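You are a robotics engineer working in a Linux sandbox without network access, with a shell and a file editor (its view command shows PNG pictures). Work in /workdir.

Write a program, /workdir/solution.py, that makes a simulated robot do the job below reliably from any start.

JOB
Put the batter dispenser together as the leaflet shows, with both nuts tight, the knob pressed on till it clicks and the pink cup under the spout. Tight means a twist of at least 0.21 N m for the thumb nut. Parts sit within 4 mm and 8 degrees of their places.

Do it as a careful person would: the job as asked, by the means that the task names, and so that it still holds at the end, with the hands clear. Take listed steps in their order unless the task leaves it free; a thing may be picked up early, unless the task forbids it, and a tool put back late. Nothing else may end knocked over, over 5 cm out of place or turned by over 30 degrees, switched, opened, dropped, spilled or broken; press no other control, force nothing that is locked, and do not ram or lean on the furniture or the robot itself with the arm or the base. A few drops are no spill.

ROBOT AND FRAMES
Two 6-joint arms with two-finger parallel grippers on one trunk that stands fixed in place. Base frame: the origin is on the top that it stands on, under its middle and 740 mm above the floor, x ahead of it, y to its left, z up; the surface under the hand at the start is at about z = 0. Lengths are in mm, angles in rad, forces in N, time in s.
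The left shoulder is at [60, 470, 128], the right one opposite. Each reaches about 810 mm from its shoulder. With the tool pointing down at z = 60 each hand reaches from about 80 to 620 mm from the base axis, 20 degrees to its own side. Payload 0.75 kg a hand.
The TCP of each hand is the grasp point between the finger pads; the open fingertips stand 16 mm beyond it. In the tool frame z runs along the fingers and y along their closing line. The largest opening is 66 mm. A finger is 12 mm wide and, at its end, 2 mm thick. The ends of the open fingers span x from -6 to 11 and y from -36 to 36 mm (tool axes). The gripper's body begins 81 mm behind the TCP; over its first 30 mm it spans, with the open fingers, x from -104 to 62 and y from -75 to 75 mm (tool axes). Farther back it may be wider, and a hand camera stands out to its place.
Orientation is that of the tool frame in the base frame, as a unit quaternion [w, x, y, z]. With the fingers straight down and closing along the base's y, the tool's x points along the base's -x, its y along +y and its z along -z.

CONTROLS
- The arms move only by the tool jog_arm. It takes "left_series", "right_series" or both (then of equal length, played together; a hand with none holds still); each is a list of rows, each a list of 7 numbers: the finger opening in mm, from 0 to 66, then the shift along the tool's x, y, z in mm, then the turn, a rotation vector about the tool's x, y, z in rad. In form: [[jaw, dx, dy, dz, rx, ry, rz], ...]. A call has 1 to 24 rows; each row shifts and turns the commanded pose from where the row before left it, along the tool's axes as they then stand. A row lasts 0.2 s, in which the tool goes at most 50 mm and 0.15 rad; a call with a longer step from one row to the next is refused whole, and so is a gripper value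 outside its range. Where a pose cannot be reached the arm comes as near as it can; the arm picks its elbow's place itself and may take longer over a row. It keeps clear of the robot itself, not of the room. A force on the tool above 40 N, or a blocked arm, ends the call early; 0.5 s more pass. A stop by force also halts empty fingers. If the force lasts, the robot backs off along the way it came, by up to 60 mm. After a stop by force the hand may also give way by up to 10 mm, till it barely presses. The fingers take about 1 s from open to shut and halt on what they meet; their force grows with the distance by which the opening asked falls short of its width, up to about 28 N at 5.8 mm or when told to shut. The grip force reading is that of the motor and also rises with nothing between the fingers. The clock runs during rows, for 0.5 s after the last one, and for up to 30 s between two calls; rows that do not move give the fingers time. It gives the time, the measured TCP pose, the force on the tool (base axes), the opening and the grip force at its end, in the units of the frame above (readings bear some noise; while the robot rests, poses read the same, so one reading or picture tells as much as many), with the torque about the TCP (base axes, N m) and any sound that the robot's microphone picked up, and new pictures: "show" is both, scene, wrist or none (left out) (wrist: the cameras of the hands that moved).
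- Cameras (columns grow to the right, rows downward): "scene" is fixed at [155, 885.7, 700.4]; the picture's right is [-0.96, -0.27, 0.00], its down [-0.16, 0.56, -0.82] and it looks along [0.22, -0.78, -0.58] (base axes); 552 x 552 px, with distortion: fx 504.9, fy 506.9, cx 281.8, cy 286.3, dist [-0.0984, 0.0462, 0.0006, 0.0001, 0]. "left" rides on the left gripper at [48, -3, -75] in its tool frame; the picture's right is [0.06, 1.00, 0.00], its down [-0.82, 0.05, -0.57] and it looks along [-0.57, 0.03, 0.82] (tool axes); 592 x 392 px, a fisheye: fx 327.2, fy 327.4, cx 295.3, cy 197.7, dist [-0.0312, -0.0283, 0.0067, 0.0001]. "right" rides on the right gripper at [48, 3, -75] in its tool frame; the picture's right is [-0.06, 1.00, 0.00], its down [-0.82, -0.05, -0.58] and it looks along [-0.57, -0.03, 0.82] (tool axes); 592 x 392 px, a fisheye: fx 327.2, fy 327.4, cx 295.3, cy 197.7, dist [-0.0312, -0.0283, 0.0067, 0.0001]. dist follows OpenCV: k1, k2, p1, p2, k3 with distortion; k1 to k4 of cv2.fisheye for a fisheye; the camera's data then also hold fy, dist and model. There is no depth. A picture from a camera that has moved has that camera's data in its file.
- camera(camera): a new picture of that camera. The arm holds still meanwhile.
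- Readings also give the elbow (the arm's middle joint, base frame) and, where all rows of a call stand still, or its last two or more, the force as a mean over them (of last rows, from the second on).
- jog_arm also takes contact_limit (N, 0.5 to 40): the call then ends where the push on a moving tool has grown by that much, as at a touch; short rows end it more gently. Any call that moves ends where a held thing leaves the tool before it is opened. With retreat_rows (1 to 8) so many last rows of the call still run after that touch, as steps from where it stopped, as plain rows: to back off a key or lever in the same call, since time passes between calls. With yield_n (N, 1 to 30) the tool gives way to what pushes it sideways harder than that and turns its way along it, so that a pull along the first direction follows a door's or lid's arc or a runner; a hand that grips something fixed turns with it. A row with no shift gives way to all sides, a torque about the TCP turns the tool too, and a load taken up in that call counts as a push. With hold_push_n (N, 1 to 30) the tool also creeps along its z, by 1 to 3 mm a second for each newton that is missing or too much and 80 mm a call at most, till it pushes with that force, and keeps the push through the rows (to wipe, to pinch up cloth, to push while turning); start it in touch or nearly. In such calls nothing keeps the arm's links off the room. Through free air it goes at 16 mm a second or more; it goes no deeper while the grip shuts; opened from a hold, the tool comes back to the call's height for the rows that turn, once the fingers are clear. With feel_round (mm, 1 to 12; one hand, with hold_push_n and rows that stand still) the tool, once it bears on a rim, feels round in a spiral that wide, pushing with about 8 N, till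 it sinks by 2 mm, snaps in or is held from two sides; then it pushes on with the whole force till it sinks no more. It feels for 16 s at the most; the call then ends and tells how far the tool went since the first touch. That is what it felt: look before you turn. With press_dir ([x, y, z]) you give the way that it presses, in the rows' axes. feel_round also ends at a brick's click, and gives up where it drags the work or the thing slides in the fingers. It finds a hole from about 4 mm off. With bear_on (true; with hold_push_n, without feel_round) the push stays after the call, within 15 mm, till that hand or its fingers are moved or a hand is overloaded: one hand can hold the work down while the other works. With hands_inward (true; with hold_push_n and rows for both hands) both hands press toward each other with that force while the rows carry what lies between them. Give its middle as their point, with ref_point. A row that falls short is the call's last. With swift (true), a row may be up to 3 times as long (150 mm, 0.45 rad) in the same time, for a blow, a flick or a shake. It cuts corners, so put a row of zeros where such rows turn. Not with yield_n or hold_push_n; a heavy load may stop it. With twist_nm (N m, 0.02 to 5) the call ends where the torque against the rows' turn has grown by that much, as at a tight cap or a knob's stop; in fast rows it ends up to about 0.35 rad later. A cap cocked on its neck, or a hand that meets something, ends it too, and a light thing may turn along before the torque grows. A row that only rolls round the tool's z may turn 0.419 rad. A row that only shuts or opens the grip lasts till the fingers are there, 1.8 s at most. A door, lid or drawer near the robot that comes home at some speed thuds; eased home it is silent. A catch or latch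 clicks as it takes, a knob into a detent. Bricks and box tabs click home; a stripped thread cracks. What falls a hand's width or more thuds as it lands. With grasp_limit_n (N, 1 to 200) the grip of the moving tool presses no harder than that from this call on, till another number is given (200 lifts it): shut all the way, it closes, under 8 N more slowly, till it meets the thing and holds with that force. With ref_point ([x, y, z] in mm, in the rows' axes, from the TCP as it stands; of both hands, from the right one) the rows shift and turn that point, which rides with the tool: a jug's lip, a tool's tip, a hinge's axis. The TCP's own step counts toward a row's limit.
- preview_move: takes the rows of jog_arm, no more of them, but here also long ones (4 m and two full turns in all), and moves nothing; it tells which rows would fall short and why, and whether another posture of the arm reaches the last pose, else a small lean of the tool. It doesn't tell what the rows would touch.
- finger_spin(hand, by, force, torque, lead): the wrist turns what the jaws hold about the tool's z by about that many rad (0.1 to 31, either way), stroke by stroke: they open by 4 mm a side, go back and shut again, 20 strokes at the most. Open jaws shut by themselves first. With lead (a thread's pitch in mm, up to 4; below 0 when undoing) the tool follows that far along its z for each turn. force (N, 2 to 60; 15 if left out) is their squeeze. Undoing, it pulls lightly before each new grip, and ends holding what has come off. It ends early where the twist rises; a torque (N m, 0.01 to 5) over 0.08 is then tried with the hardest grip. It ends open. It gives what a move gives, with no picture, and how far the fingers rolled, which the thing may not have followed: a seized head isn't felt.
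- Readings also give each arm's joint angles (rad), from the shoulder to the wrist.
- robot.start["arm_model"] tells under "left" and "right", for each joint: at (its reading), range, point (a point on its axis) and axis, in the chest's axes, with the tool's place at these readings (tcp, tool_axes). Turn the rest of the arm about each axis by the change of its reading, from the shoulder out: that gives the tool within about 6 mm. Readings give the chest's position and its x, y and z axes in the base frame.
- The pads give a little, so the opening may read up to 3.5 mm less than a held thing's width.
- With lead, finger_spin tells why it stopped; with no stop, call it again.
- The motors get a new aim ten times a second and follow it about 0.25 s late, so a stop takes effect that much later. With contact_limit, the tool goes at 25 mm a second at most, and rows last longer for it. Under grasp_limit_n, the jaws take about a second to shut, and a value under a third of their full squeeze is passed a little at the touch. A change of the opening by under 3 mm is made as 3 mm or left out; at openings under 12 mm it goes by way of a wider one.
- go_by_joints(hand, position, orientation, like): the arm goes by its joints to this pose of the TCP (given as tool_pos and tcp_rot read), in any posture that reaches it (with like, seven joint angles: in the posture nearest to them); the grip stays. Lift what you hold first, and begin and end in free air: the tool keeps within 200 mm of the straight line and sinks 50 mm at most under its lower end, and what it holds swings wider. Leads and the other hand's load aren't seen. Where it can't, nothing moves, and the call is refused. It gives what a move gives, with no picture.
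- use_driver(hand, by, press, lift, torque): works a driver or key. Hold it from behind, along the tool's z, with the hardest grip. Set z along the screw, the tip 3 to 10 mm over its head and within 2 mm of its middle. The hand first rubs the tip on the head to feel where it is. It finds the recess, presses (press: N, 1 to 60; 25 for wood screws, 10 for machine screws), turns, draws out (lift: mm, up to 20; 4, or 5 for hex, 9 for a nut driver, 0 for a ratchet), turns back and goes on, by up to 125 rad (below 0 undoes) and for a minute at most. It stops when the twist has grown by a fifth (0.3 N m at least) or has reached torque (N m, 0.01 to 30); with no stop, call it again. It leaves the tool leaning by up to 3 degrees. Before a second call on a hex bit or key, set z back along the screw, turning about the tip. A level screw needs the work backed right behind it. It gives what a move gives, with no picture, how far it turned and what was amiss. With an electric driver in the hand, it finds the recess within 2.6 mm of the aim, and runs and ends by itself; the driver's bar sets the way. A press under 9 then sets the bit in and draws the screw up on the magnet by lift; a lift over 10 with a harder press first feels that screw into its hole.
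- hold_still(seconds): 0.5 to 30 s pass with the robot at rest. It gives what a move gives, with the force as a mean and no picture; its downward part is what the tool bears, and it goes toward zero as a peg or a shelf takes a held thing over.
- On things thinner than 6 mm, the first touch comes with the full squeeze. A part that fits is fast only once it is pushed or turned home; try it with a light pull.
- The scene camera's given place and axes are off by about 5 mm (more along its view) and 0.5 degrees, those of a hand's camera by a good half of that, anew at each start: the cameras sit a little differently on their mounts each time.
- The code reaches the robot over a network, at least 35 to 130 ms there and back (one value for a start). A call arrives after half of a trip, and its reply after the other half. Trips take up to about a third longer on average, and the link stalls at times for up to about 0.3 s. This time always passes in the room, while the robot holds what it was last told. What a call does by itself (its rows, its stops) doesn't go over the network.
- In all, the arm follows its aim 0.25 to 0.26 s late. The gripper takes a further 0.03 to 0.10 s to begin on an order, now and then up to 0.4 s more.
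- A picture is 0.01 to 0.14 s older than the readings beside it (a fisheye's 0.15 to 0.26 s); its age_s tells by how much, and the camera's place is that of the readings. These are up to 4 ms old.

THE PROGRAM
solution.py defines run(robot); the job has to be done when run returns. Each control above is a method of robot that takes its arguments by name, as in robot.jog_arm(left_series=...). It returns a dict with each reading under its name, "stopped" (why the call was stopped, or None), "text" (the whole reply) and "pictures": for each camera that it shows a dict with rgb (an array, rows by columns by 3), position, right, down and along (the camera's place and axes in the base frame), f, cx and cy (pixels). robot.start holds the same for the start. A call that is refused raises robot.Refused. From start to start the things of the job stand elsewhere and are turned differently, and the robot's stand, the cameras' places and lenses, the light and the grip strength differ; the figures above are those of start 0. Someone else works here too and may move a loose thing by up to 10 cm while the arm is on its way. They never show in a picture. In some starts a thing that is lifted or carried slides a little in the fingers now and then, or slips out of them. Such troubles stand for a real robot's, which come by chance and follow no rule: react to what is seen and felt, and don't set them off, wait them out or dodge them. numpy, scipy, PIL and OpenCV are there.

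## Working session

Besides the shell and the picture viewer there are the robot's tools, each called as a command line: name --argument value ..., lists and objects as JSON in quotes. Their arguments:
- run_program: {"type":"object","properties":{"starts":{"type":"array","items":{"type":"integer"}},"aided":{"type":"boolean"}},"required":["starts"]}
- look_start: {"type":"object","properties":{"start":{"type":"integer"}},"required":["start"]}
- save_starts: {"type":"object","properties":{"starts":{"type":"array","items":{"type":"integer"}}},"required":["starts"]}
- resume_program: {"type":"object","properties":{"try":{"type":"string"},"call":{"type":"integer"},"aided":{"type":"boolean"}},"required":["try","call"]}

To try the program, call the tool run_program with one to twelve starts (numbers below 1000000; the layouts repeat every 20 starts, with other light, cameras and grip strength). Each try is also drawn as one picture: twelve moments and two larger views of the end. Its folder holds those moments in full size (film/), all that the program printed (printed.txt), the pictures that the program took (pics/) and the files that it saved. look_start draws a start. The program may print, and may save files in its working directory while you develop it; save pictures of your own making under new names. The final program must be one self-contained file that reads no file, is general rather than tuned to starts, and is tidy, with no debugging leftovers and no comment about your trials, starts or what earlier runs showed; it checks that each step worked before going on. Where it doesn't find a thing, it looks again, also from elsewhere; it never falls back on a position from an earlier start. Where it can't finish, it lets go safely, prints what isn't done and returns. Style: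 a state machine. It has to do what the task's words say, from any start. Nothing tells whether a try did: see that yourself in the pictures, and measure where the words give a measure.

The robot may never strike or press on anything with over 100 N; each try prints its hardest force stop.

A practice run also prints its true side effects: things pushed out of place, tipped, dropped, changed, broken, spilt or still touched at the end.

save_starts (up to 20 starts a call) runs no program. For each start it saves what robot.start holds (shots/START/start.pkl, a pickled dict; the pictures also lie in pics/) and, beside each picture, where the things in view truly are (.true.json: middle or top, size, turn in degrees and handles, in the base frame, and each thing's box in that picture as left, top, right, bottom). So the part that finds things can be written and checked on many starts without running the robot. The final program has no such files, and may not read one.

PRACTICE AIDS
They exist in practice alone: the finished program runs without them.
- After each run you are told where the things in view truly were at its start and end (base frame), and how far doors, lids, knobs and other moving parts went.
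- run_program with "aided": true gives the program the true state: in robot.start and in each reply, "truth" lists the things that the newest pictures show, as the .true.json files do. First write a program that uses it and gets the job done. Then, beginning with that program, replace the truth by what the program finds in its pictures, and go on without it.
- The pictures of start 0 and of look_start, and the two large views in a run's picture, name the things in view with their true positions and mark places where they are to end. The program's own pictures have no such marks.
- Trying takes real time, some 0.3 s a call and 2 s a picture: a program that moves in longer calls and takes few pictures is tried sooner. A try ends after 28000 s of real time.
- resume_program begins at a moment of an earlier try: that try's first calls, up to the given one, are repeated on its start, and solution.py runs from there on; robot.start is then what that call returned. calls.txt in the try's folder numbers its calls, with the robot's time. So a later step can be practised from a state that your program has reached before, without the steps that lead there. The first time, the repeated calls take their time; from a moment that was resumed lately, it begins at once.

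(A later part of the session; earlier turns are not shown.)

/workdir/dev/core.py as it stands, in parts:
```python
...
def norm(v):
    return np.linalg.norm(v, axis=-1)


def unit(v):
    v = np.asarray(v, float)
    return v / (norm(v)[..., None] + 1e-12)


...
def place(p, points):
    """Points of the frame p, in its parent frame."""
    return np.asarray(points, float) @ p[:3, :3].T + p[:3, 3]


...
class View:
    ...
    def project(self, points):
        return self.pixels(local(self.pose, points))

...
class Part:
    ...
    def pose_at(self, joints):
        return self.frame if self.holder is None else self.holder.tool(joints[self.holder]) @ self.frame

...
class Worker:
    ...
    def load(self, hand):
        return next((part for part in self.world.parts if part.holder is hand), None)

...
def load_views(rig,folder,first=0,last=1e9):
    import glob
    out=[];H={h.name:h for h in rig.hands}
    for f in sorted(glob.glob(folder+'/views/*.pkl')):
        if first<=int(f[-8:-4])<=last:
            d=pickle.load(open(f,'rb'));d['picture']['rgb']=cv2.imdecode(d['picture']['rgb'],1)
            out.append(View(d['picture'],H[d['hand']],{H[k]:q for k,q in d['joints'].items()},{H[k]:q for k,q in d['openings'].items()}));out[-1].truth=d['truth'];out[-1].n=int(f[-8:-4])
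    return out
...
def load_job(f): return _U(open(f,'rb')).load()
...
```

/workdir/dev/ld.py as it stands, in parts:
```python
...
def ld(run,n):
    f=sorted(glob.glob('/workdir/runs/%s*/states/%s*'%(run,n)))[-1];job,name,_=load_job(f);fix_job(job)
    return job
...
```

```bash
cd /workdir; cat src/50_view.py src/60_world.py
```

```text
# ------------------------------------------------------------------------- pictures

COARSE = 5


def sample(image, pixels):
    flat = np.asarray(pixels, np.float32).reshape(-1, 2)
    padded = np.vstack([flat, np.zeros((256 - len(flat) % 256, 2), np.float32)]).reshape(-1, 256, 2)
    out = cv2.remap(image, padded, None, cv2.INTER_LINEAR, borderMode=cv2.BORDER_REPLICATE)
    return out.reshape(padded.size // 2, -1)[:len(flat)].reshape(pixels.shape[:-1] + image.shape[2:])


def structure(image, blur):
    """The direction of the edges at each pixel, at twice its angle, and their energy."""
    gx, gy = [np.atleast_3d(cv2.Sobel(image, cv2.CV_32F, i, 1 - i, scale=1 / 8)) for i in (1, 0)]
    return cv2.GaussianBlur(np.dstack([(gx * gx - gy * gy).sum(2), 2 * (gx * gy).sum(2), (gx * gx + gy * gy).sum(2)]), (0, 0), blur)


def camera_pose(picture):
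    u, _, v = np.linalg.svd(np.c_[picture["right"], picture["down"], picture["along"]])
    return pose(picture["position"], u @ v)


class Mount:
    """The place of a fixed camera, or a small shake of a single picture."""

    def __init__(self, at):
        self.pose = at

    def absorb(self, step):
        self.pose = nudged(self.pose, step)


class View:
    """One picture, with the postures and openings of the arms when it was taken."""

    def __init__(self, picture, owner, joints, openings):
        self.owner, self.joints, self.openings = owner, joints, openings
        self.rgb, self.shake = np.asarray(picture["rgb"]), Mount(np.eye(4))
        self.focal, self.centre = np.array([picture["f"], picture["fy"]]), np.array([picture["cx"], picture["cy"]])
        self.distortion, self.fisheye = np.array(picture["dist"], float), picture["model"] == "fisheye"
        self.image = cv2.GaussianBlur(16 * np.sqrt(self.rgb.astype(np.float32) + 8), (0, 0), 0.7)
        self.free = np.zeros(self.rgb.shape[:2], np.float32)
        self.free[3:-3, 3:-3] = 1
        self.locate()
        if self.fisheye:
            self.mask_fingers()

    def locate(self):
        if self.fisheye:
            self.pose = self.owner.tool(self.joints[self.owner]) @ self.owner.mount @ self.shake.pose
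        else:
            self.pose = self.owner.pose @ self.shake.pose
        self.eye = self.pose[:3, 3]

    def mask_fingers(self):
        rows, columns = np.indices(self.free.shape)
        hidden = (np.hypot(columns - self.centre[0], rows - self.centre[1]) > 0.95 * self.focal[0]).astype(np.uint8)
        for hull in finger_hulls(round(self.openings[self.owner])):
            points = local(self.owner.mount, hull.skin(4))
            points = points[points[:, 2] > 0.3 * norm(points)]
            if len(points) > 2:
                cv2.fillConvexPoly(hidden, cv2.convexHull(self.pixels(points).round().astype(np.int32)), 1)
        self.free *= 1 - cv2.dilate(hidden, np.ones((7, 7), np.uint8))

    def pixels(self, points):
        k = self.distortion
        if self.fisheye:
            radius = norm(points[..., :2]) + 1e-9
            angle = np.minimum(np.arctan2(radius, points[..., 2]), 1.5)
            s = angle * angle
            gain = angle * (1 + s * (k[0] + s * (k[1] + s * (k[2] + s * k[3])))) / radius
            return points[..., :2] * gain[..., None] * self.focal + self.centre
        flat = points[..., :2] / np.maximum(points[..., 2:], 1e-3)
        s = np.minimum((flat * flat).sum(-1, keepdims=True), 2)
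        slant = 2 * (flat @ k[[3, 2]])[..., None]
        return (flat * (1 + s * (k[0] + s * (k[1] + s * k[4])) + slant) + s * k[[3, 2]]) * self.focal + self.centre

    def project(self, points):
        return self.pixels(local(self.pose, points))

    def rays(self, pixels):
        lens = np.array([[self.focal[0], 0, self.centre[0]], [0, self.focal[1], self.centre[1]], [0, 0, 1]])
        undistort = cv2.fisheye.undistortPoints if self.fisheye else cv2.undistortPoints
        flat = undistort(np.asarray(pixels, float).reshape(-1, 1, 2), lens, self.distortion).reshape(-1, 2)
        return unit(np.c_[flat, np.ones(len(flat))]) @ self.pose[:3, :3].T

    def normals(self, points, tangents):
        pixels = self.project(points)
        along = unit(self.project(points + 0.1 * tangents) - pixels)
        return pixels, np.stack([along[..., 1], -along[..., 0]], -1)

    def slopes(self, points, normals):
        """Pixels along the normals for each motion of the points about the origin."""
        moved = self.project(points[:, None] + 0.01 * np.eye(3)) - self.project(points)[:, None]
        gain = (moved * normals[:, None]).sum(2) / 0.01
        return np.c_[gain, np.cross(points, gain)]

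    def tints(self):
        """A mask, 0 to 255, for each colour of the scene; the table's green sets the white balance."""
        logs = np.log(cv2.GaussianBlur(self.rgb.astype(np.float32), (0, 0), 0.8) + 4)
        warm, cool = logs[..., 0] - logs[..., 1], logs[..., 2] - logs[..., 1]
        level = logs.max(2) - np.percentile(logs.max(2)[self.free > 0], 70)
        table = (warm < -0.1) & (abs(cool + 0.13) < 0.15) & (level > -0.6)
        if table.sum() > 3000:
            warm, cool = warm - np.median(warm[table]) - 0.22, cool - np.median(cool[table]) - 0.13
        lit, yellow = level > -0.85, warm - cool
        timber = lit & (yellow > 0.28) & (warm < 0.4)
        limit = 0.6 * np.median(yellow[timber]) if timber.sum() > 3000 else 0.26
        neutral = (yellow < limit) & (yellow > -0.25) & (warm > -0.11) & (warm < 0.25)
        masks = dict(green=lit & (warm < -0.13) & (cool < 0.02), wood=lit & (yellow > limit) & (warm < 0.4) & (cool < -0.12),
                     pale=neutral & (level > -0.45), steel=neutral, black=~lit & (abs(warm) < 0.3) & (abs(yellow) < 0.3),
                     blue=(level > -1.2) & (yellow < -0.35), red=(warm > 0.45) & (cool < 0.12 * warm) & (cool > -0.3 * warm),
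                     pink=(warm > 0.3) & (cool > 0.1 * warm))
        tensor = structure(logs.mean(2, keepdims=True), 1.5)
        masks["glint"] = np.clip(np.sqrt((tensor[..., 2] - norm(tensor[..., :2])).clip(0) / 2) / 0.02 - 0.6, 0, 1)
        return {name: (255 * mask * self.free).astype(np.uint8) for name, mask in masks.items()}

    def shores(self):
        """A picture whose only edges lie between wood and table."""
        green, wood = [cv2.distanceTransform((cv2.blur(self.tints[name], (5, 5)) < 178).astype(np.uint8), cv2.DIST_L2, 3)
                       for name in ("green", "wood")]
        return np.clip(green - wood, -3, 3)[..., None] * 10

    def edges(self, pixels, normals, reach):
        """Distance along each normal to the likeliest edge, and that edge's strength."""
        image = self.image if reach < COARSE else self.shores
        span = int(np.ceil(2 * reach)) + 2
        steps = np.arange(-span, span + 0.1, 0.5)
        across = pixels[:, None] + steps[:, None] * normals[:, None]
        along = (normals[:, ::-1] * [-1, 1])[:, None]
        profile = sum(sample(image, across + k * along) for k in (-1, 0, 1)) / 3
        strength, steps = norm(profile[:, 2:] - profile[:, :-2]), steps[2:-2]
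        a, b, c = strength[:, :-2], strength[:, 1:-1], strength[:, 2:]
        merit = np.where((b > a) & (b >= c), b / (b + 10) * np.exp(-0.5 * (steps / reach) ** 2), 0)
        best = (np.arange(len(pixels)), merit.argmax(1))
        a, b, c = a[best], b[best], c[best]
        return steps[best[1]] + 0.25 * (a - c) / np.minimum(a - 2 * b + c, -1e-6), np.where(merit[best] > 0, b, 0)

    @functools.lru_cache(30)
    def grain(self, blur, glint):
        tensor = structure(cv2.GaussianBlur(self.tints["glint"].astype(np.float32), (0, 0), 2) / 6.4 if glint else self.image, 0.7)
        return cv2.GaussianBlur(tensor[..., :2] / (tensor[..., 2:] + 25) * self.free[..., None], (0, 0), blur)

    def agreement(self, pixels, normals, blur, glint=False):
        """How well the picture's edges near the pixels lie across the normals, -1 to 1."""
        grain = sample(self.grain(blur, glint), pixels)
        nx, ny = normals[..., 0], normals[..., 1]
        return grain[..., 0] * (nx * nx - ny * ny) + grain[..., 1] * 2 * nx * ny

    def match(self, pixels, normals, search, glint):
        """Slides an outline over the picture, whole if the search is wide, else side by side: distances and weights."""
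        steps = np.linspace(-search, search, 25 if search > 8 else 17)
        shifts = np.stack(np.meshgrid(steps, steps), -1).reshape(-1, 2)
        merits = self.agreement(pixels + shifts[:, None], normals, 1.5 if search > 8 else 0.5, glint)
        out = pixels - pixels.mean(0)
        sides = (np.arctan2(out[:, 1], out[:, 0]) * 3 / np.pi + 3).astype(int) * (search <= 8 and len(pixels) > 90)
        miss, weight = np.zeros((2, len(pixels)))
        for side in np.unique(sides):
            merit = merits[:, sides == side].mean(1) * (1 - 0.1 * (norm(shifts) / search) ** 2)
            miss[sides == side] = normals[sides == side] @ shifts[merit.argmax()]
            weight[sides == side] = 0.1 * max(merit.max() - 0.15, 0)
        return miss, weight


# ------------------------------------------------------------------------ the world

SEEN, CLEARLY_SEEN = 0.47, 0.72


def spread(across, up, tilt, spin=0.0):
    return np.array([across, across, up, tilt, tilt, spin]) + 1e-4


class Part:
    """A rigid thing. Its frame is given in the world, or in the tool of the arm that holds it."""

    def __init__(self, name):
        self.name, self.solids, self.grip = name, SOLIDS[name](), GRIPS.get(name, [None])[0]
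        self.skin = np.vstack([solid.skin(5 if self.grip else 12) for solid in self.solids])
        self.middle = (self.skin.min(0) + self.skin.max(0)) / 2
        self.reach = norm(self.skin - self.middle).max()
        self.frame, self.holder = None, None

    def absorb(self, step):
        self.frame = nudged(self.frame @ pose(self.middle), step) @ pose(-self.middle)

    def pose_at(self, joints):
        return self.frame if self.holder is None else self.holder.tool(joints[self.holder]) @ self.frame

    def centre(self):
        return place(self.frame, self.middle)

    def spins(self):
        """The turns about its axis that leave the part as it is."""
        count = 2 if self.name in ("stand", "yoke") else 24
        return [pose(0 * Z, turn(Z * 2 * np.pi * i / count)) for i in range(count)]

    def hides(self, at, points, eye):
        points, eye = local(at, points), local(at, eye)
        way = unit(points - eye)
        near = norm(np.cross(way, self.middle - eye)) < self.reach
        hidden = np.zeros(len(points), bool)
        if near.any():
            hidden[near] = np.any([solid.hides(points[near], eye) for solid in self.solids], 0)
        return hidden

    def outline(self, at, eye, spacing):
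        """Points, spacing rad apart, and tangents of the outline that the part does not hide itself."""
        step = spacing * max(norm(local(at, eye) - self.middle), 60)
        points, tangents = joined([solid.outline(local(at, eye), step) for solid in self.solids])
        points, tangents = place(at, points), tangents @ at[:3, :3].T
        shown = ~self.hides(at, points, eye)
        return points[shown], tangents[shown]


class World:
    """Kalman filter over the arms' corrections, the scene camera and the parts' poses."""

    def __init__(self):
        self.slots, self.covariance, self.parts = {}, np.zeros((0, 0)), []

    def enter(self, item, spread):
        """Gives an item of the state a fresh uncertainty, a vector of spreads or a covariance."""
        size = len(self.covariance)
        if item not in self.slots:
            self.slots[item] = np.arange(size, size + len(spread))
            self.covariance = np.pad(self.covariance, (0, len(spread)))
        self.covariance[self.slots[item]] = self.covariance[:, self.slots[item]] = 0
        self.loosen(item, spread)

    def loosen(self, item, spread):
        spread = np.asarray(spread, float)
        self.covariance[np.ix_(self.slots[item], self.slots[item])] += np.diag(spread ** 2) if spread.ndim == 1 else spread

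    def loosen_together(self, parts, spread):
        """Allows for a common motion of some parts, about the first one's origin and along the world's axes."""
        motion = twists(pose(parts[0].frame[:3, 3])) * spread
        steps = np.vstack([twists(inverse(part.frame @ pose(part.middle))) @ motion for part in parts])
        slots = np.concatenate([self.slots[part] for part in parts])
        self.covariance[np.ix_(slots, slots)] += steps @ steps.T

    def put(self, part, frame, spread, holder=None):
        """Sets a part's frame; spread is along and about the axes of that frame's parent."""
        part.frame, part.holder = frame, holder
        axes = np.kron(np.eye(2), frame[:3, :3].T)
        self.enter(part, axes @ np.diag(np.square(spread)) @ axes.T)
        if part not in self.parts:
            self.parts.append(part)

    def attach(self, part, base, offset, spread):
        """Sets a part at an offset from its base, sharing that one's uncertainty."""
        self.put(part, base.frame @ offset, spread)
        link = twists(inverse(part.frame @ pose(part.middle)) @ base.frame @ pose(base.middle))
        own, shared = self.slots[part], link @ self.covariance[self.slots[base]]
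        self.covariance[own] += shared
        self.covariance[:, own] += shared.T
        self.loosen(part, shared[:, self.slots[base]] @ link.T)

    def lose(self, part):
        part.frame = part.holder = None
        if part in self.parts:
            self.parts.remove(part)

    def snapshot(self):
        return self.covariance.copy(), list(self.parts), {item: dict(vars(item)) for item in self.slots}

    def restore(self, snapshot, views=()):
        covariance, self.parts, fields = snapshot[0], list(snapshot[1]), snapshot[2]
        self.covariance[:len(covariance), :len(covariance)] = covariance
        for item, values in fields.items():
            vars(item).update(values)
        for view in views:
            view.locate()

    def visible(self, view, part, at=None, spacing=3.0):
        """Points, pixels and normals of the part's outline, as far as nothing hides it."""
        points, tangents = part.outline(part.pose_at(view.joints) if at is None else at, view.eye, spacing / view.focal[0])
        pixels, normals = view.normals(points, tangents)
        shown = sample(view.free, pixels) > 0.99
        shown[shown] = self.in_sight(view.owner, view.eye, points[shown], part, view.joints, view.openings)
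        return points[shown], pixels[shown], normals[shown]

    def in_sight(self, owner, eye, points, but, joints, openings):
        shown = np.ones(len(points), bool)
        for other in self.parts:
            if other is not but and shown.any():
                shown[shown] = ~other.hides(other.pose_at(joints), points[shown] + 3 * Z * (other.name == "board"), eye)
        for arm in joints:
            if arm is not owner and shown.any():
                shown[shown] = ~arm_hides(arm.links(joints[arm]), openings[arm], points[shown], eye)
        return shown

    def motions(self, view, part):
        """Motion of the part against the camera, for each number of the state."""
        out = np.zeros((6, len(self.covariance)))
        out[:, self.slots[part]] = twists(part.pose_at(view.joints) @ pose(part.middle))
        if part.holder is not None:
            out[:, self.slots[part.holder]] = part.holder.sensitivity(view.joints[part.holder], False)
        if view.fisheye:
            out[:, self.slots[view.owner]] -= view.owner.sensitivity(view.joints[view.owner], True)
        else:
            out[:, self.slots[view.owner]] -= twists(view.owner.pose)
        return out

    def support(self, views, part, at=None):
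        """The share of the part's visible outline that lies on edges, and its number of points."""
        found = []
        for view in views:
            _, pixels, normals = self.visible(view, part, at)
            if len(pixels):
                miss, strength = view.edges(pixels, normals, 1.0)
                found.extend((abs(miss) < 0.9) & (strength > 3))
        return np.mean(found) if found else 0.0, len(found)

    def fit(self, views, parts, reaches=(2.5, 1.5, 1, 1), searches=()):
        """Updates the state from the parts' outlines: first searched for so many pixels, then led to the edges within reach."""
        items = [item for item in self.slots if not isinstance(item, Part) or item.frame is not None]
        size = len(self.covariance)
        prior = np.linalg.inv(self.covariance)
        shake_prior = np.diag(np.repeat([0.15, 0.0005], 3) ** -2.0)
        total, shakes = np.zeros(size), [np.zeros(6) for _ in views]
        for view in views:
            view.shake.pose = np.eye(4)
            view.locate()
        for reach, search in [(search / 2, search) for search in searches] + [(reach, 0) for reach in reaches]:
            terms = [self.edge_terms(view, parts, reach, search) for view in views]
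            step, shake_steps = np.zeros(size), [np.zeros(6) for _ in views]
            for _ in range(3):
                information, pull, backs = prior.copy(), -prior @ total, []
                for rows, shake, shake_step in zip(terms, shakes, shake_steps):
                    both, push = np.zeros((size + 6, size + 6)), np.zeros(size + 6)
                    for slopes, motion, miss, weight in rows:
                        rest = miss - slopes @ (motion @ np.r_[step, shake_step])
                        weight = weight / (1 + (rest / (0.6 * reach)) ** 2) ** (1 if search else 2)
                        both += motion.T @ (slopes.T @ (slopes * weight[:, None])) @ motion
                        push += motion.T @ (slopes.T @ (weight * miss))
                    ease = np.linalg.inv(both[size:, size:] + shake_prior)
                    link, own = both[:size, size:], push[size:] - shake_prior @ shake
                    information += both[:size, :size] - link @ ease @ link.T
                    pull += push[:size] - link @ ease @ own
                    backs.append((ease, link, own))
                step = np.linalg.solve(information, pull)
                shake_steps = [ease @ (own - link.T @ step) for ease, link, own in backs]
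            total += step
            for item in items:
                item.absorb(step[self.slots[item]])
            for view, shake, shake_step in zip(views, shakes, shake_steps):
                shake += shake_step
                view.shake.absorb(shake_step)
                view.locate()
        covariance = np.linalg.inv(information)
        self.covariance = (covariance + covariance.T) / 2

    def edge_terms(self, view, parts, reach, search):
        rows = []
        for part in parts:
            points, pixels, normals = self.visible(view, part)
            if len(points) < 8:
                continue
            if search:
                miss, weight = view.match(pixels, normals, search, part.name == "spring")
            else:
                miss, strength = view.edges(pixels, normals, reach)
                weight = strength / (strength + 8) / reach ** 2 / (1 + len(points) / 120)
            motion = np.c_[self.motions(view, part), -twists(view.pose)]
            rows.append((view.slopes(points, normals), motion, miss, weight))
        return rows
```

```bash
cd /workdir; cat /tmp/s.py; cat dev/tr.py; cat dev/ld.py; python3 - <<'E'
import pickle,glob
f=sorted(glob.glob('runs/036_start122/views/*.pkl'))
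d=pickle.load(open(f[-8],'rb'))
for t in d['truth']:
    if 'spring' in t['name'] or 'rod' in t['name']: print(t)
E
grep -n "spring" runs/036_start122/log.txt | head -40
```

```text
exec(open('/workdir/dev/ld.py').read())
import glob
ims=[]
for run in ('036_start122','036_start139','036_start121','036_start132'):
    f=sorted(glob.glob('/workdir/runs/%s/states/*_insert.pkl'%run))
    for g in f:
        j,name,n=load_job(g)
        if j.part.name=='spring': break
    for v in load_views(j.rig,'/workdir/runs/'+run,n-14,n)[-2:]:
        c=place(j.part.pose_at(v.joints),j.part.middle);x,y=v.project(c);r=int(22*327/norm(v.eye-c))
        im=cv2.getRectSubPix(v.rgb[...,::-1].astype(np.uint8),(2*r,2*r),(float(x),float(y)))
        ims.append(cv2.resize((255*(im/255.)**.7).astype(np.uint8),(450,450),interpolation=cv2.INTER_CUBIC)[::-1,::-1])
cv2.imwrite('/workdir/view/a.jpg',np.vstack([np.hstack(ims[:4]),np.hstack(ims[4:8])]))
import sys,glob,pickle,numpy as np
np.set_printoptions(precision=0,suppress=True,linewidth=200)
d=glob.glob('/workdir/runs/%s*'%sys.argv[1])[0];a,b=int(sys.argv[2]),int(sys.argv[3])
for f in sorted(glob.glob(d+'/views/*.pkl')):
    n=int(f[-8:-4])
    if a<=n<=b:
        v=pickle.load(open(f,'rb'))
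        print(n,v['hand'][0],v['joints'][v['hand']]*1000,' | '.join('%s %s %d t%d %s'%(t['name'].split()[-1],np.array(t['centre']),t['yaw'],t['tilt'],np.array(t.get('foot_top_z',[0]))) for t in v['truth'] or [] if t['name'].split()[-1] in sys.argv[4:] and (t['centre'][2]>60 or len(sys.argv)==5)))
import sys,glob,os,pickle
sys.path.insert(0,'/workdir/dev');os.chdir('/tmp')
import core
from core import *
core.log=lambda *a:print(*a)
def ld(run,n):
    f=sorted(glob.glob('/workdir/runs/%s*/states/%s*'%(run,n)))[-1];job,name,_=load_job(f);fix_job(job)
    return job
def big(j,v,parts,c,s=5,H=270):
    im=cv2.resize((255*(v.rgb[...,::-1]/255.)**0.55).astype(np.uint8),None,fx=s,fy=s,interpolation=cv2.INTER_CUBIC)
    for q in parts:
        P,uv,n=j.world.visible(v,q)
        if len(P):
            r,g=v.edges(uv,n,1);ok=(abs(r)<0.9)&(g>3)
            for u,o in zip((uv+.5)*s-.5,ok): cv2.circle(im,tuple(int(x) for x in np.round(u*16)),20,(0,255,0) if o else (0,0,255),-1,cv2.LINE_AA,4)
    x,y=(np.clip(v.project(c),0,[591,391])*s).astype(int);pad=cv2.copyMakeBorder(im,H,H,H,H,0)
    return pad[y:y+2*H,x:x+2*H][::-1,::-1]
{'name': 'valve rod', 'centre': [285.0, 33.0, 177.0], 'size': [18.0, 18.0, 186.0], 'yaw': -61.0, 'tilt': 0, 'foot_top_z': [84.0, 270.0]}
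{'name': 'valve spring', 'centre': [284.0, 31.0, 302.0], 'size': [15.0, 16.0, 28.0], 'yaw': 83.0, 'tilt': 8, 'foot_top_z': [287.0, 317.0]}
51:  28  155       spring bonus 0.04 support 0.81 200 [ 518.7 -118.2   26.8] tilt 1
52:  28  156       spring bonus 0.04 support 0.80 202 [ 518.4 -118.2   26.9] tilt 2
53:  28  157       spring bonus 0.02 support 0.42 200 [ 518.9 -113.8   22.1] tilt 127
54:  28  158       spring bonus 0.02 support 0.44 203 [ 517.9 -119.    30.9] tilt 64
55:  28  158       spring bonus 0.02 support 0.58 170 [ 519.  -118.    15.2] tilt 140
535: 757 1085       spring bonus 0.00 support 0.84 145 [ 518.9 -117.5   26.6] tilt 1
536: 757 1085 STATE assess the spring over the rod
537: 757 1085 STATE choose_grasp the spring over the rod
539: 757 1086 STATE pick the spring over the rod
540: 760 1090    follow spring 5 0.83 93 [83.]
541: 765 1093    follow spring 5 0.68 109 [68.]
542: 765 1093    follow spring 24 0.68 109 [68.]
544: 771 1097    follow spring 5 0.49 61 [49.]
545: 771 1097    follow spring 24 0.77 61 [77.]
547: 771 1097 STATE approach the spring over the rod
548: 775 1105    follow spring 5 0.56 97 [78. 19. 82. 82.]
549: 775 1106    follow spring 24 0.63 99 [74. 43. 79. 81.]
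552: 778 1109    follow spring 5 0.65 97 [74. 49. 87. 80.]
553: 778 1109    follow spring 24 0.67 94 [78. 47. 87. 79.]
556: 780 1111 STATE insert the spring over the rod
561: 785 1119    follow spring 5 0.58 98 [69. 39. 68. 79.]
562: 785 1119    follow spring 24 0.63 98 [74. 44. 69. 79.]
565: 785 1119 TROUBLE the spring does not go on
566: 785 1119 STATE recover the spring over the rod
567: 789 1124       spring bonus 0.00 support 0.26 62 [286.9  39.4 298.3] tilt 59
568: 789 1124       spring bonus 0.00 support 0.25 76 [286.1  38.  297.7] tilt 49
569: 789 1124       spring bonus 0.00 support 0.45 69 [286.9  37.9 296.1] tilt 35
570: 789 1124       spring bonus 0.00 support 0.54 74 [286.6  37.6 294.4] tilt 22
571: 789 1124       spring bonus 0.00 support 0.44 81 [285.3  34.6 295.8] tilt 12
572: 789 1124       spring bonus 0.00 support 0.61 93 [285.1  33.8 296. ] tilt 2
573: 789 1124       spring bonus 0.00 support 0.49 103 [284.9  33.  295.9] tilt 14
574: 789 1124       spring bonus 0.00 support 0.29 91 [284.5  32.1 295.3] tilt 28
575: 789 1124       spring bonus 0.00 support 0.29 93 [284.   31.2 296.3] tilt 40
576: 789 1124       spring bonus 0.00 support 0.35 117 [283.9  30.8 296.6] tilt 48
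577: 789 1125       spring bonus 0.00 support 0.36 112 [284.3  29.4 297.4] tilt 62
578: 789 1125       spring bonus 0.00 support 0.45 118 [283.4  34.2 296.8] tilt 19
579: 789 1125       spring bonus 0.00 support 0.49 98 [284.4  33.9 296.3] tilt 11
580: 789 1125       spring bonus 0.00 support 0.43 103 [286.2  33.9 295.7] tilt 10
581: 789 1125       spring bonus 0.00 support 0.39 109 [287.6  33.4 295.5] tilt 20
582: 789 1125 STATE approach the spring over the rod
```

```bash
cd /workdir; cat src/70_hand.py src/10_geometry.py
```

```text
# -------------------------------------------------------------------------- the hands

SAG, SHOULDER_LAG = np.array([0, 46, 19, 100, 70, 0]) * 1e-3, 0.072
PLAY, PLAY_UNDER_LOAD = np.array([2, 4.6, 2, 3, 3, 4]) * 1e-3, np.array([0, 31, 10, 0, 0, 0]) * 1e-3
LEVERS, LEVEL_FIRST = np.array([450, 500, 400, 150, 220, 110.0]), np.array([1, 1, 0.4])


class Trouble(Exception):
    """A step did not work out and has to be tried anew."""


def travel(a, b):
    return norm((b - a) * LEVERS)


class Hand(Arm):
    """An arm with soft joints, whose command has to lead it by their sag and dead band."""

    def __init__(self, name, side):
        super().__init__(side)
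        self.name, self.jaw, self.drift = name, WIDEST, np.zeros(6)
        self.joints = self.command = self.opening = self.force = self.twist = None
        self.home = self.postures(pose((290, 380 * side, 330), facing(-0.37 * side, 0.2)))[0]

    def note(self, reply):
        angles = np.delete(reply[self.name + "_joint angles"], 2)
        rotation = Rotation.from_quat(np.roll(reply[self.name + "_tcp_rot"], -1)).as_matrix()
        self.joints = self.read_posture(angles, reply[self.name + "_tool_pos"], rotation, (0.1, 0.002))
        self.opening, self.force = reply[self.name + "_opening"], np.array(reply[self.name + "_wrist_force"])
        self.twist = -rotation[:, 2] @ reply[self.name + "_ft_torque"]

    def now(self):
        return self.tool(self.joints)

    def shoulder(self):
        return self.base[:3, 3]

    def friction(self, joints):
        """Sag and half the dead band of each joint."""
        weight = place(self.tool(joints, False), -120 * Z)
        load = self.jacobian(joints, False).T @ np.r_[Z, np.cross(weight, Z)] / 1000
        return SAG * load, PLAY + PLAY_UNDER_LOAD * abs(load)

    def slack(self):
        """Where each command lies in its joint's dead band."""
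        return self.command - self.joints - self.friction(self.joints)[0] - self.drift

    def strain(self, point):
        """How far the command of a point of the tool lies beyond what the dead bands explain."""
        slack, play = self.slack(), self.friction(self.joints)[1]
        motion = self.jacobian(self.joints) @ (slack - np.clip(slack, -play, play))
        return motion[:3] + np.cross(motion[3:], place(self.now(), point))

    def spare_lift(self):
        """How much higher the hand may be told to go before its shoulder lags too far."""
        return (SHOULDER_LAG + self.command[1] - self.joints[1]) * norm((self.now()[:3, 3] - self.shoulder())[:2])

    def commands(self, path):
        """Two commands for each posture: one takes up the dead band, the next one moves."""
        out, command, here = [], self.command, self.joints
        for goal in path:
            sense = np.sign(goal - here) * (abs(goal - here) > 2e-4)
            (sag, play), (next_sag, next_play) = self.friction(here), self.friction(goal)
            ready = command + sense * np.maximum(0.8 * play - sense * (command - here - sag - self.drift), 0)
            command = ready + goal - here + next_sag - sag + sense * (next_play - play)
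            out, here = out + [ready, command], goal
        return out

    def learn(self, step, before, free):
        """A joint that has just moved has its command at the edge of its dead band, or beyond it if something bears on the hand."""
        sense = np.sign(step)
        beyond = sense * self.slack() - self.friction(self.joints)[1]
        self.drift += np.clip(sense * (self.joints - before) / 0.009, 0, 0.85) * sense * (beyond if free else beyond.clip(max=0))

    def rows(self, commands):
        frames = self.tool(commands, False)
        steps = np.linalg.inv(frames[:-1]) @ frames[1:]
        return np.c_[np.full(len(steps), self.jaw), steps[:, :3, 3], turn_of(steps[:, :3, :3])]

    def path_through(self, tools):
        """Postures through some tool poses, which may lie a trifle beyond the stretched arm."""
        path = [self.joints]
        for tool in tools:
            stretch = place(tool, -TOOL * Z) - self.shoulder()
            path.append(self.posture_near(shifted(tool, -np.clip(norm(stretch) - STRETCHED, 0, 10) * unit(stretch)), path[-1]))
            if path[-1] is None or abs(path[-1] - path[-2]).max() > 1.2:
                raise Trouble("a pose is out of reach")
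        return path[1:]

    def correction(self, tool, point, tilt, ease=0.3):
        """The posture that puts a point of the tool in its place. The wrist rests while the tilt is fine, the elbow
        while the point misses by less than ease without it, and no joint turns back through its dead band for a trifle."""
        if norm(turn_of(tool[:3, :3] @ self.now()[:3, :3].T)) > tilt:
            return self.path_through([tool])[0]
        at, slope = place(self.now(), point), self.jacobian(self.joints)[:, :3]
        slope, miss = slope[:3] - skew(at) @ slope[3:], place(tool, point) - at
        step = np.r_[np.linalg.lstsq(slope[:, :2], miss, rcond=None)[0], 0]
        if norm(miss - slope @ step) > ease:
            step = np.linalg.solve(slope, miss)
        trifling = (norm(slope.T * LEVEL_FIRST) * abs(step) < 0.3) & (step * self.slack()[:3] < 0)
        return self.joints + np.r_[step * ~trifling, 0, 0, 0]


class Rig:
    """Moves the hands and takes the pictures."""

    def __init__(self, robot, world):
        self.robot, self.world, self.clicks = robot, world, 0
        self.hands = self.left, self.right = Hand("left", 1), Hand("right", -1)
        self.note(robot.start)
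        for hand in self.hands:
            hand.command = hand.joints
            world.enter(hand, hand.SPREAD)

    def other(self, hand):
        return self.right if hand is self.left else self.left

    def note(self, reply):
        for hand in self.hands:
            hand.note(reply)

    def jog(self, series, **options):
        try:
            reply = self.robot.jog_arm(**{hand.name + "_series": np.asarray(rows).tolist() for hand, rows in series.items()}, **options)
        except self.robot.Refused as refusal:
            raise Trouble("a move was refused: %s" % refusal) from None
        self.note(reply)
        self.clicks += any(line.startswith("heard") and ("snap" in line or "click" in line) for line in reply["text"].splitlines())
        return reply

    def postures(self):
        return {hand: hand.joints for hand in self.hands}

    def openings(self):
        return {hand: hand.opening for hand in self.hands}

    def picture(self, hand):
        picture = self.robot.camera(camera=hand.name)["pictures"][hand.name]
        tool = camera_pose(picture) @ inverse(hand.nominal_mount)
        hand.joints = hand.read_posture(hand.joints, tool[:3, 3], tool[:3, :3], (0.05, 0.0001))
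        self.world.loosen(hand, hand.UNREST)
        return View(picture, hand, self.postures(), self.openings())

    def play(self, tracks, stride=35.0, rest=1, **options):
        """Runs the hands' commands through their tracks of joint commands, in step with each other."""
        dense = {hand: [hand.command] for hand in tracks}
        for goals in zip(*tracks.values()):
            lines = {hand: np.linspace(dense[hand][-1], goal, 9) for hand, goal in zip(tracks, goals)}
            rows = np.vstack([hand.rows(commands) for hand, commands in lines.items()])
            count = int(8.5 * max(norm(rows[:, 1:4]).max() / stride, norm(rows[:, 4:]).max() / 0.12)) + 1
            for hand, commands in lines.items():
                dense[hand].extend(np.linspace(commands[0], commands[-1], count + 1)[1:])
        dense = {hand: np.array(commands + commands[-1:] * rest) for hand, commands in dense.items()}
        for first in range(0, max(map(len, dense.values())) - 1, 24):
            parts = {hand: commands[first:first + 25] for hand, commands in dense.items()}
            reply = self.jog({hand: hand.rows(part) for hand, part in parts.items()}, **options)
            for hand, part in parts.items():
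                hand.command = hand.posture_near(hand.tool(part[-1], False), hand.joints, False, -1)
            if reply["stopped"] or any(travel(hand.command, hand.joints) > 120 for hand in tracks):
                self.resync(*tracks)
                raise Trouble("a move was stopped: %s" % reply["stopped"])

    def resync(self, *hands):
        for hand in hands:
            hand.command, hand.drift = hand.joints, np.zeros(6)

    def move(self, paths, stride=35.0, free=True):
        """Takes the hands along their paths of postures, which have the same length."""
        before = {hand: ([hand.joints] + list(path))[-2] for hand, path in paths.items()}
        self.play({hand: hand.commands(path) for hand, path in paths.items()}, stride, 1 if stride > 14 else 2)
        for hand, path in paths.items():
            hand.learn(path[-1] - before[hand], before[hand], free)

    def settle(self, hand, tool, point=0 * Z, tolerance=0.8, tilt=0.02, tries=8, free=True):
        """Creeps up on a near pose; returns the distance that is left."""
        for left in range(tries, -1, -1):
            miss = norm((place(tool, point) - place(hand.now(), point)) * LEVEL_FIRST)
            leaning = norm(turn_of(tool[:3, :3] @ hand.now()[:3, :3].T)) > tilt
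            if not left or (miss < tolerance and not leaning):
                return miss
            self.move({hand: [hand.correction(tool, point, tilt if left > tries // 2 else 3 * tilt)]}, 12, free)

    def glide(self, hand, tool, stride=15.0, free=True):
        """Goes straight to a near pose."""
        start = hand.now()
        count = int(norm(tool[:3, 3] - start[:3, 3]) / 40) + 1
        self.move({hand: hand.path_through(blend(start, tool, (i + 1) / count) for i in range(count))}, stride, free)

    def relax(self, *hands):
        """Sets each command to the middle of its dead band, so that the hands give way evenly."""
        self.play({hand: [hand.command - hand.slack()] for hand in hands}, 12)

    def roll(self, hand, angle):
        """Turns the last joint alone, clockwise as the hand sees it."""
        count = int(abs(angle) / 0.35) + 1
        reply = self.jog({hand: [[hand.jaw, 0, 0, 0, 0, 0, angle / count]] * count + [[hand.jaw, 0, 0, 0, 0, 0, 0]] * 2})
        hand.command = hand.command - np.eye(6)[5] * hand.side * angle
        if reply["stopped"]:
            self.resync(hand)
            raise Trouble("a turn was stopped: %s" % reply["stopped"])

    def push(self, hand, force, rows, **options):
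        """Presses straight down with a force while so many rows pass."""
        down = -hand.now()[2, :3]
        self.jog({hand: [[hand.jaw, 0, 0, 0, 0, 0, 0]] * rows}, hold_push_n=force, press_dir=down.tolist(), **options)
        self.resync(hand)

    def set_jaws(self, hands, opening, force=200):
        for hand in hands:
            hand.jaw = opening
        self.play({hand: [hand.command] for hand in hands}, rest=6 if force < 20 else 4, grasp_limit_n=force)


"""Puts the batter dispenser together: cup, yoke, nuts, funnel, rod, spring, lid, knob.

All parts are found and followed by fitting their outlines to the pictures. The same
fit calibrates both arms, so poses below are true poses: 4 x 4 matrices, in mm.
"""
import collections
import functools
import itertools

import cv2
import numpy as np
from scipy.sparse import csr_matrix
from scipy.sparse.csgraph import shortest_path
from scipy.spatial import ConvexHull, cKDTree
from scipy.spatial.transform import Rotation

X, Y, Z = np.eye(3)
DEG = np.pi / 180


# ------------------------------------------------------------------------- geometry

def norm(v):
    return np.linalg.norm(v, axis=-1)


def unit(v):
    v = np.asarray(v, float)
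    return v / (norm(v)[..., None] + 1e-12)


def skew(v):
    return np.array([[0, -v[2], v[1]], [v[2], 0, -v[0]], [-v[1], v[0], 0]])


def turn(vector):
    angle = norm(vector)
    k = skew(unit(vector))
    return np.eye(3) + np.sin(angle) * k + (1 - np.cos(angle)) * k @ k


def turn_of(rotation):
    return Rotation.from_matrix(rotation).as_rotvec()


def angle_between(a, b):
    return np.arctan2(norm(np.cross(a, b)), np.dot(a, b))


def lean(frame):
    return angle_between(frame[:3, 2], Z)


def swing(a, b):
    """The shortest rotation that takes direction a to direction b."""
    axis = np.cross(a, b)
    if norm(axis) < 1e-9:
        axis = np.cross(a, [0.3, 0.8, 0.52])
    return turn(unit(axis) * angle_between(a, b))


def pose(position=(0, 0, 0), rotation=np.eye(3)):
    out = np.eye(4)
    out[:3, :3], out[:3, 3] = rotation, position
    return out


def inverse(p):
    return pose(-p[:3, 3] @ p[:3, :3], p[:3, :3].T)


def place(p, points):
    """Points of the frame p, in its parent frame."""
    return np.asarray(points, float) @ p[:3, :3].T + p[:3, 3]


def local(p, points):
    """Points of the parent frame, in the frame p."""
    return (np.asarray(points, float) - p[:3, 3]) @ p[:3, :3]


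def shifted(p, by):
    return pose(p[:3, 3] + by, p[:3, :3])


def turned(p, rotation, about):
    return pose(about + rotation @ (p[:3, 3] - about), rotation @ p[:3, :3])


def nudged(p, step):
    """The pose after a shift and a turn, both given in its own axes."""
    return p @ pose(step[:3], turn(step[3:]))


def twists(p):
    """Maps a small nudge of the pose p to a motion about the origin of its parent frame."""
    out = np.zeros((6, 6))
    out[:3, :3] = out[3:, 3:] = p[:3, :3]
    out[:3, 3:] = skew(p[:3, 3]) @ p[:3, :3]
    return out


def blend(a, b, share):
    return nudged(a, share * np.r_[local(a, b[:3, 3]), turn_of(a[:3, :3].T @ b[:3, :3])])


def facing(yaw, pitch=0.0):
    """Tool axes: fingers down, then raised by pitch toward the heading yaw."""
    return turn(Z * yaw) @ turn(-Y * pitch) @ np.diag([-1.0, 1.0, -1.0])


def wrap(angle):
    return (angle + np.pi) % (2 * np.pi) - np.pi
```

```bash
cd /workdir; cat > /tmp/s2.py <<'E'
exec(open('/workdir/dev/ld.py').read())
import glob
ims=[]
for run in ('036_start122','036_start139','036_start121'):
    for g in sorted(glob.glob('/workdir/runs/%s/states/*_pick.pkl'%run)):
        j,name,n=load_job(g)
        if j.part.name=='spring': break
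    for v in load_views(j.rig,'/workdir/runs/'+run,n-6,n+10)[:4]:
        c=place(j.part.pose_at(v.joints),j.part.middle);x,y=v.project(c);r=int(22*327/norm(v.eye-c))
        print(run,v.n,norm(v.eye-c),unit(v.eye-c)*100,[ (t['centre'],t['yaw'],t['size']) for t in v.truth if 'spring' in t['name']])
        im=cv2.getRectSubPix(v.rgb[...,::-1].astype(np.uint8),(2*r,2*r),(float(x),float(y)))
        ims.append(cv2.resize((255*(im/255.)**.7).astype(np.uint8),(450,450),interpolation=cv2.INTER_CUBIC)[::-1,::-1])
cv2.imwrite('/workdir/view/a.jpg',np.vstack([np.hstack(ims[i:i+4]) for i in (0,4,8)]))
E
OMP_NUM_THREADS=1 python3 /tmp/s2.py; cat src/78_finder.py
```

```text
036_start122 752 396.47610825518643 [-68.1   9.5  72.6] []
036_start122 753 531.7164622905715 [-65.2  60.6  45.7] []
036_start122 755 188.94389300081852 [-42.9 -71.   55.9] [([517.0, -117.0, 26.0], 20.0, [15.0, 16.0, 28.0])]
036_start122 757 180.1017179344607 [-52.5  48.4  70. ] [([517.0, -117.0, 26.0], 20.0, [15.0, 16.0, 28.0])]
036_start139 846 336.9974326032857 [-24.6  48.7  83.8] [([390.0, -251.0, 26.0], 21.0, [15.0, 16.0, 28.0])]
036_start139 847 512.5565763947561 [-27.  84.  47.] [([390.0, -251.0, 26.0], 21.0, [15.0, 16.0, 28.0])]
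036_start139 849 137.06115723111432 [-56.2 -43.   70.7] [([390.0, -251.0, 26.0], 21.0, [15.0, 16.0, 28.0])]
036_start139 852 139.79190793848167 [16.7 68.6 70.8] [([390.0, -251.0, 26.0], 21.0, [15.0, 16.0, 28.0])]
036_start121 99 324.1195807953512 [-15.3 -55.5  81.7] [([339.0, -93.0, 26.0], 65.0, [15.0, 16.0, 28.0])]
036_start121 101 356.2980302041637 [ 6.6 68.8 72.2] [([339.0, -93.0, 26.0], 65.0, [15.0, 16.0, 28.0])]
036_start121 103 185.63568471374623 [-45.1  71.1  53.9] [([339.0, -93.0, 26.0], 65.0, [15.0, 16.0, 28.0])]
036_start121 105 250.91242306227232 [-45.6 -72.4  51.7] [([339.0, -93.0, 26.0], 65.0, [15.0, 16.0, 28.0])]
# ----------------------------------------------------------------------------- finding

def table_grid(step):
    xs, ys = np.arange(60, 760, step), np.arange(-560, 560, step)
    return np.stack(np.meshgrid(xs, ys, [0.0], indexing="ij"), -1)[:, :, 0]


def colour_share(masks, colour, points):
    """In what share of the views, each within its mask, a point has the colour; near views count for more."""
    hits, total = np.zeros(points.shape[:-1]), np.zeros(points.shape[:-1])
    for view, mask in masks.items():
        pixels = view.project(points)
        weight = sample(mask, pixels) * (250 / norm(points - view.eye).clip(250)) ** 2
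        hits += weight * sample(view.tints[colour], pixels) / 255
        total += weight
    return hits / (total + 0.15)


def attitudes(part):
    """The rotations in which a part is looked for."""
    if part.name == "leaflet":
        return [turn(Z * yaw * DEG) @ turn(Y * LEAFLET_LEAN) for yaw in range(-30, 31, 5)]
    if part.name in ("stand", "yoke"):
        return [turn(Z * yaw * DEG) for yaw in range(0, 180, 5)]
    tilts = dict(funnel=(0, 66, 75, 180), rod=(0, 84, 96), spring=(0, 90), lid=(0, 17, 150, 180)).get(part.name, (0, 22, 48, 75, 100, 135, 180))
    return [turn(Z * heading) @ turn(Y * tilt * DEG) for tilt in tilts
            for heading in np.linspace(0, 2 * np.pi, 1 + int((14 + part.reach / 4) * np.sin(tilt * DEG)), endpoint=False)]


class Finder:
    """Finds parts by their colour, then by their outline, in several views at once."""

    def __init__(self, world, board):
        self.world, self.board, self.dice = world, board, np.random.default_rng(0)

    def find_board(self, views):
        """Finds the board as wood on green, and calibrates the arms on it."""
        grid, masks, options = table_grid(8), {view: view.free for view in views}, []
        wood = (colour_share(masks, "wood", grid) - colour_share(masks, "green", grid)).astype(np.float32)
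        offsets = np.stack(np.meshgrid(*[np.arange(-480, 481, 8)] * 2, [0], indexing="ij"), -1)[:, :, 0]
        for yaw in np.arange(-45, 46, 2) * DEG:
            beyond = (abs(offsets @ turn(Z * yaw))[..., :2] - BOARD_HALF).max(-1)
            merit = cv2.filter2D(wood, -1, -np.sign(beyond) * (abs(beyond) < 48), borderType=cv2.BORDER_CONSTANT)
            options.append((merit.max(), pose(grid.reshape(-1, 3)[merit.argmax()], turn(Z * yaw))))
        saved = self.world.snapshot()
        self.world.put(self.board, max(options, key=lambda option: option[0])[1], spread(15, 0.2, 0.0005, 0.04))
        self.world.fit(views, [self.board], (24, 16, 10, 6, 4, 3, 2, 1.5, 1))
        log("   board", describe(self.board.frame), self.world.support(views, self.board))
        if self.world.support(views, self.board)[0] < SEEN:
            self.world.lose(self.board)
            self.world.restore(saved, views)
        return self.board.frame is not None

    def floor(self, points):
        """The height of what a thing at these points would lie on."""
        height = BOARD_TOP * (abs(local(self.board.frame, points)[..., :2]) < BOARD_HALF).all(-1)
        for part in self.world.parts:
            if part.name == "stand":
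                on_plate = (abs(local(part.frame, points)[..., :2]) < PLATE_HALF).all(-1)
                height = np.where(on_plate, part.frame[2, 3] + PLATE_TOP, height)
        return height

    def unexplained(self, view, colour):
        """The mask of a view without the known things that might have this colour."""
        mask, clouds = view.free.copy(), list(FIXTURES)
        for part in self.world.parts:
            if colour in ("steel", "glint", "black", "pale") or COLOURS.get(part.name) in (colour, "pink") or part.name == "leaflet":
                flat = part is self.board or (part.name == "stand" and colour != "steel")
                clouds += [place(part.pose_at(view.joints), solid.skin(8)) for solid in part.solids[flat:]]
        for cloud in clouds:
            cloud = cloud[local(view.pose, cloud)[:, 2] > 0]
            if len(cloud) > 2:
                cv2.fillConvexPoly(mask, cv2.convexHull(view.project(cloud).round().astype(np.int32)), 0)
        return cv2.erode(mask, np.ones((7, 7), np.uint8))

    def spots(self, views, part, count):
        """Places on the table that have the part's colour and that nothing known explains."""
        step = np.clip(part.reach / 8, 3, 8)
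        grid = table_grid(step)
        heights = dict(leaflet=(50,), stand=(22,), funnel=(45, 100), rod=(8, 39), spring=(7, 14)).get(part.name, (part.middle[2],))
        masks, merit = {view: self.unexplained(view, COLOURS[part.name]) for view in views}, 0
        x, y, _ = local(self.board.frame, grid).transpose(2, 0, 1)
        for height in heights:
            share = colour_share(masks, COLOURS[part.name], grid + Z * (self.floor(grid)[..., None] + height)) * (x < 330) * (abs(y) < 430)
            blur = min(part.reach, 100 if part.name != "rod" else 12) / 3 / step
            merit = np.maximum(merit, cv2.GaussianBlur(share, (0, 0), blur) - 0.5 * cv2.GaussianBlur(share, (0, 0), 3 * blur))
        peaks = (merit == cv2.dilate(merit, np.ones((7, 7), np.uint8))) & (merit > max(0.04, 0.3 * merit.max()))
        return sorted(zip(merit[peaks], grid[peaks]), key=lambda peak: -peak[0])[:count]

    def merits(self, views, part, frame, motions, blur):
        """How well the part's outline matches, to about blur mm, after each of some small motions (4 x 4) of the frame."""
        edges, total = 0, 1e-6
        for view in views:
            points, tangents = part.outline(frame, view.eye, max(part.reach / 12, 3) / 300)
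            if len(points) > 8:
                zoom = max(np.round(800 / norm(view.eye - points.mean(0))) / 2, 1)
                pixels = view.project(points @ motions[:, :3, :3].transpose(0, 2, 1) + motions[:, None, :3, 3])
                edges += view.agreement(pixels, view.normals(points, tangents)[1], blur * zoom, part.name == "spring").sum(1) * zoom ** 0.5
                total += 0.7 * sample(view.free, pixels).sum(1) + 0.3 * len(points)
        return edges / total + np.zeros(len(motions))

    def polish(self, views, part, frame, doubt):
        """Climbs to the nearest pose that matches well: (merit, frame)."""
        for blur, share in ((3, 1.0), (2, 0.6), (1.5, 0.4), (1, 0.25), (1, 0.15)):
            steps, middle = self.dice.normal(0, share * doubt, (120, 6)), place(frame, part.middle)
            steps[0] = 0
            motions = np.tile(np.eye(4), (len(steps), 1, 1))
            motions[:, :3, :3] = Rotation.from_rotvec(steps[:, 3:]).as_matrix()
            motions[:, :3, 3] = steps[:, :3] + middle - motions[:, :3, :3] @ middle
            merits = self.merits(views, part, frame, motions, blur)
            frame = motions[merits.argmax()] @ frame
        return merits.max(), frame

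    def poses_at(self, views, part, spot):
        """The likeliest poses of a part that lies near a spot: (merit, frame) each."""
        centre = spot + Z * (self.floor(spot) + min(part.middle[2], 50))
        views = [view for view in views if sample(view.free, view.project(centre[None]))[0] > 0] or views
        views = sorted(views, key=lambda view: norm(view.eye - centre))[:5]
        reach = dict(leaflet=160, funnel=40, rod=90, stand=75, yoke=40).get(part.name, 8)
        steps = np.linspace(-reach, reach, int(np.sqrt(reach) * 1.1) * 2 + 1)
        motions = np.array([pose((x, y, 0)) for x in steps for y in steps])
        found = []
        for rotation in attitudes(part):
            frame = pose(spot - rotation @ part.middle, rotation)
            skin = place(frame, part.skin)
            frame[2, 3] += (self.floor(skin) - skin[:, 2]).max()
            for rise in dict(yoke=(0, 12), stand=(0, -6)).get(part.name, (0,)):
                merits = self.merits(views, part, shifted(frame, rise * Z), motions, 3 if reach > 8 else 1.5)
                found.append((merits.max() + 0.03 * (abs(rotation[2, 2]) > 0.99), shifted(motions[merits.argmax()] @ frame, rise * Z)))
        doubt = spread(steps[1] - steps[0], 3, 0, 0) + np.r_[0, 0, 0, np.full(3, min(5 / part.reach, 0.2))]
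        found = sorted(found, key=lambda option: -option[0])
        return [self.polish(views, part, frame, doubt) for _, frame in found[:4]] + [option for option in found[:8] if abs(option[1][2, 2]) > 0.99][:1]

    def choose(self, views, part, guesses, searches=()):
        """Enters the part at the best of some (bonus, frame) guesses; returns its support, 0 if none fits."""
        fits, tilt = [], min(4 / part.reach, 0.15)
        for bonus, frame in guesses:
            saved = self.world.snapshot()
            self.world.put(part, frame, spread(3, 3, tilt, tilt))
            self.world.fit(views, [part], (2.5, 2, 1.5, 1, 1), searches)
            support, count = self.world.support(views, part)
            log("     ", part.name, "bonus %.2f support %.2f" % (bonus, support), count, place(part.frame, part.middle), "tilt %.0f" % (lean(part.frame) / DEG))
            if support > SEEN and count > 20:
                fits.append((support + bonus, support, self.world.snapshot()))
            self.world.restore(saved, views)
            self.world.lose(part)
        if not fits:
            return 0.0
        _, support, snapshot = max(fits, key=lambda fit: fit[0])
        self.world.restore(snapshot, views)
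        return support

    def find(self, views, part):
        """Enters the part where the views of the whole table show it; tells whether they do."""
        self.world.lose(part)
        found = []
        for tint, spot in self.spots(views, part, 3):
            if tint ** 2 * 0.3 > max([score for score, _ in found], default=0):
                found += [(merit * tint ** 2 / 2, frame) for merit, frame in self.poses_at(views, part, spot)]
        return self.choose(views, part, [guess for guess in sorted(found, key=lambda guess: -guess[0])[:5] if guess[0] > 0.015]) > 0

    def refind(self, views, part):
        """Enters the part anew from close views of the place where it was; tells whether they show it."""
        before, saved = part.frame, self.world.snapshot()
        if self.choose(views, part, [(0, before)], (10, 4)) < CLEARLY_SEEN:
            self.world.restore(saved, views)
            guesses = self.poses_at(views, part, part.centre() * [1, 1, 0])
            self.choose(views, part, [(0, frame) for _, frame in guesses] + [(0, before)], (4,))
        return part.frame is not None
```

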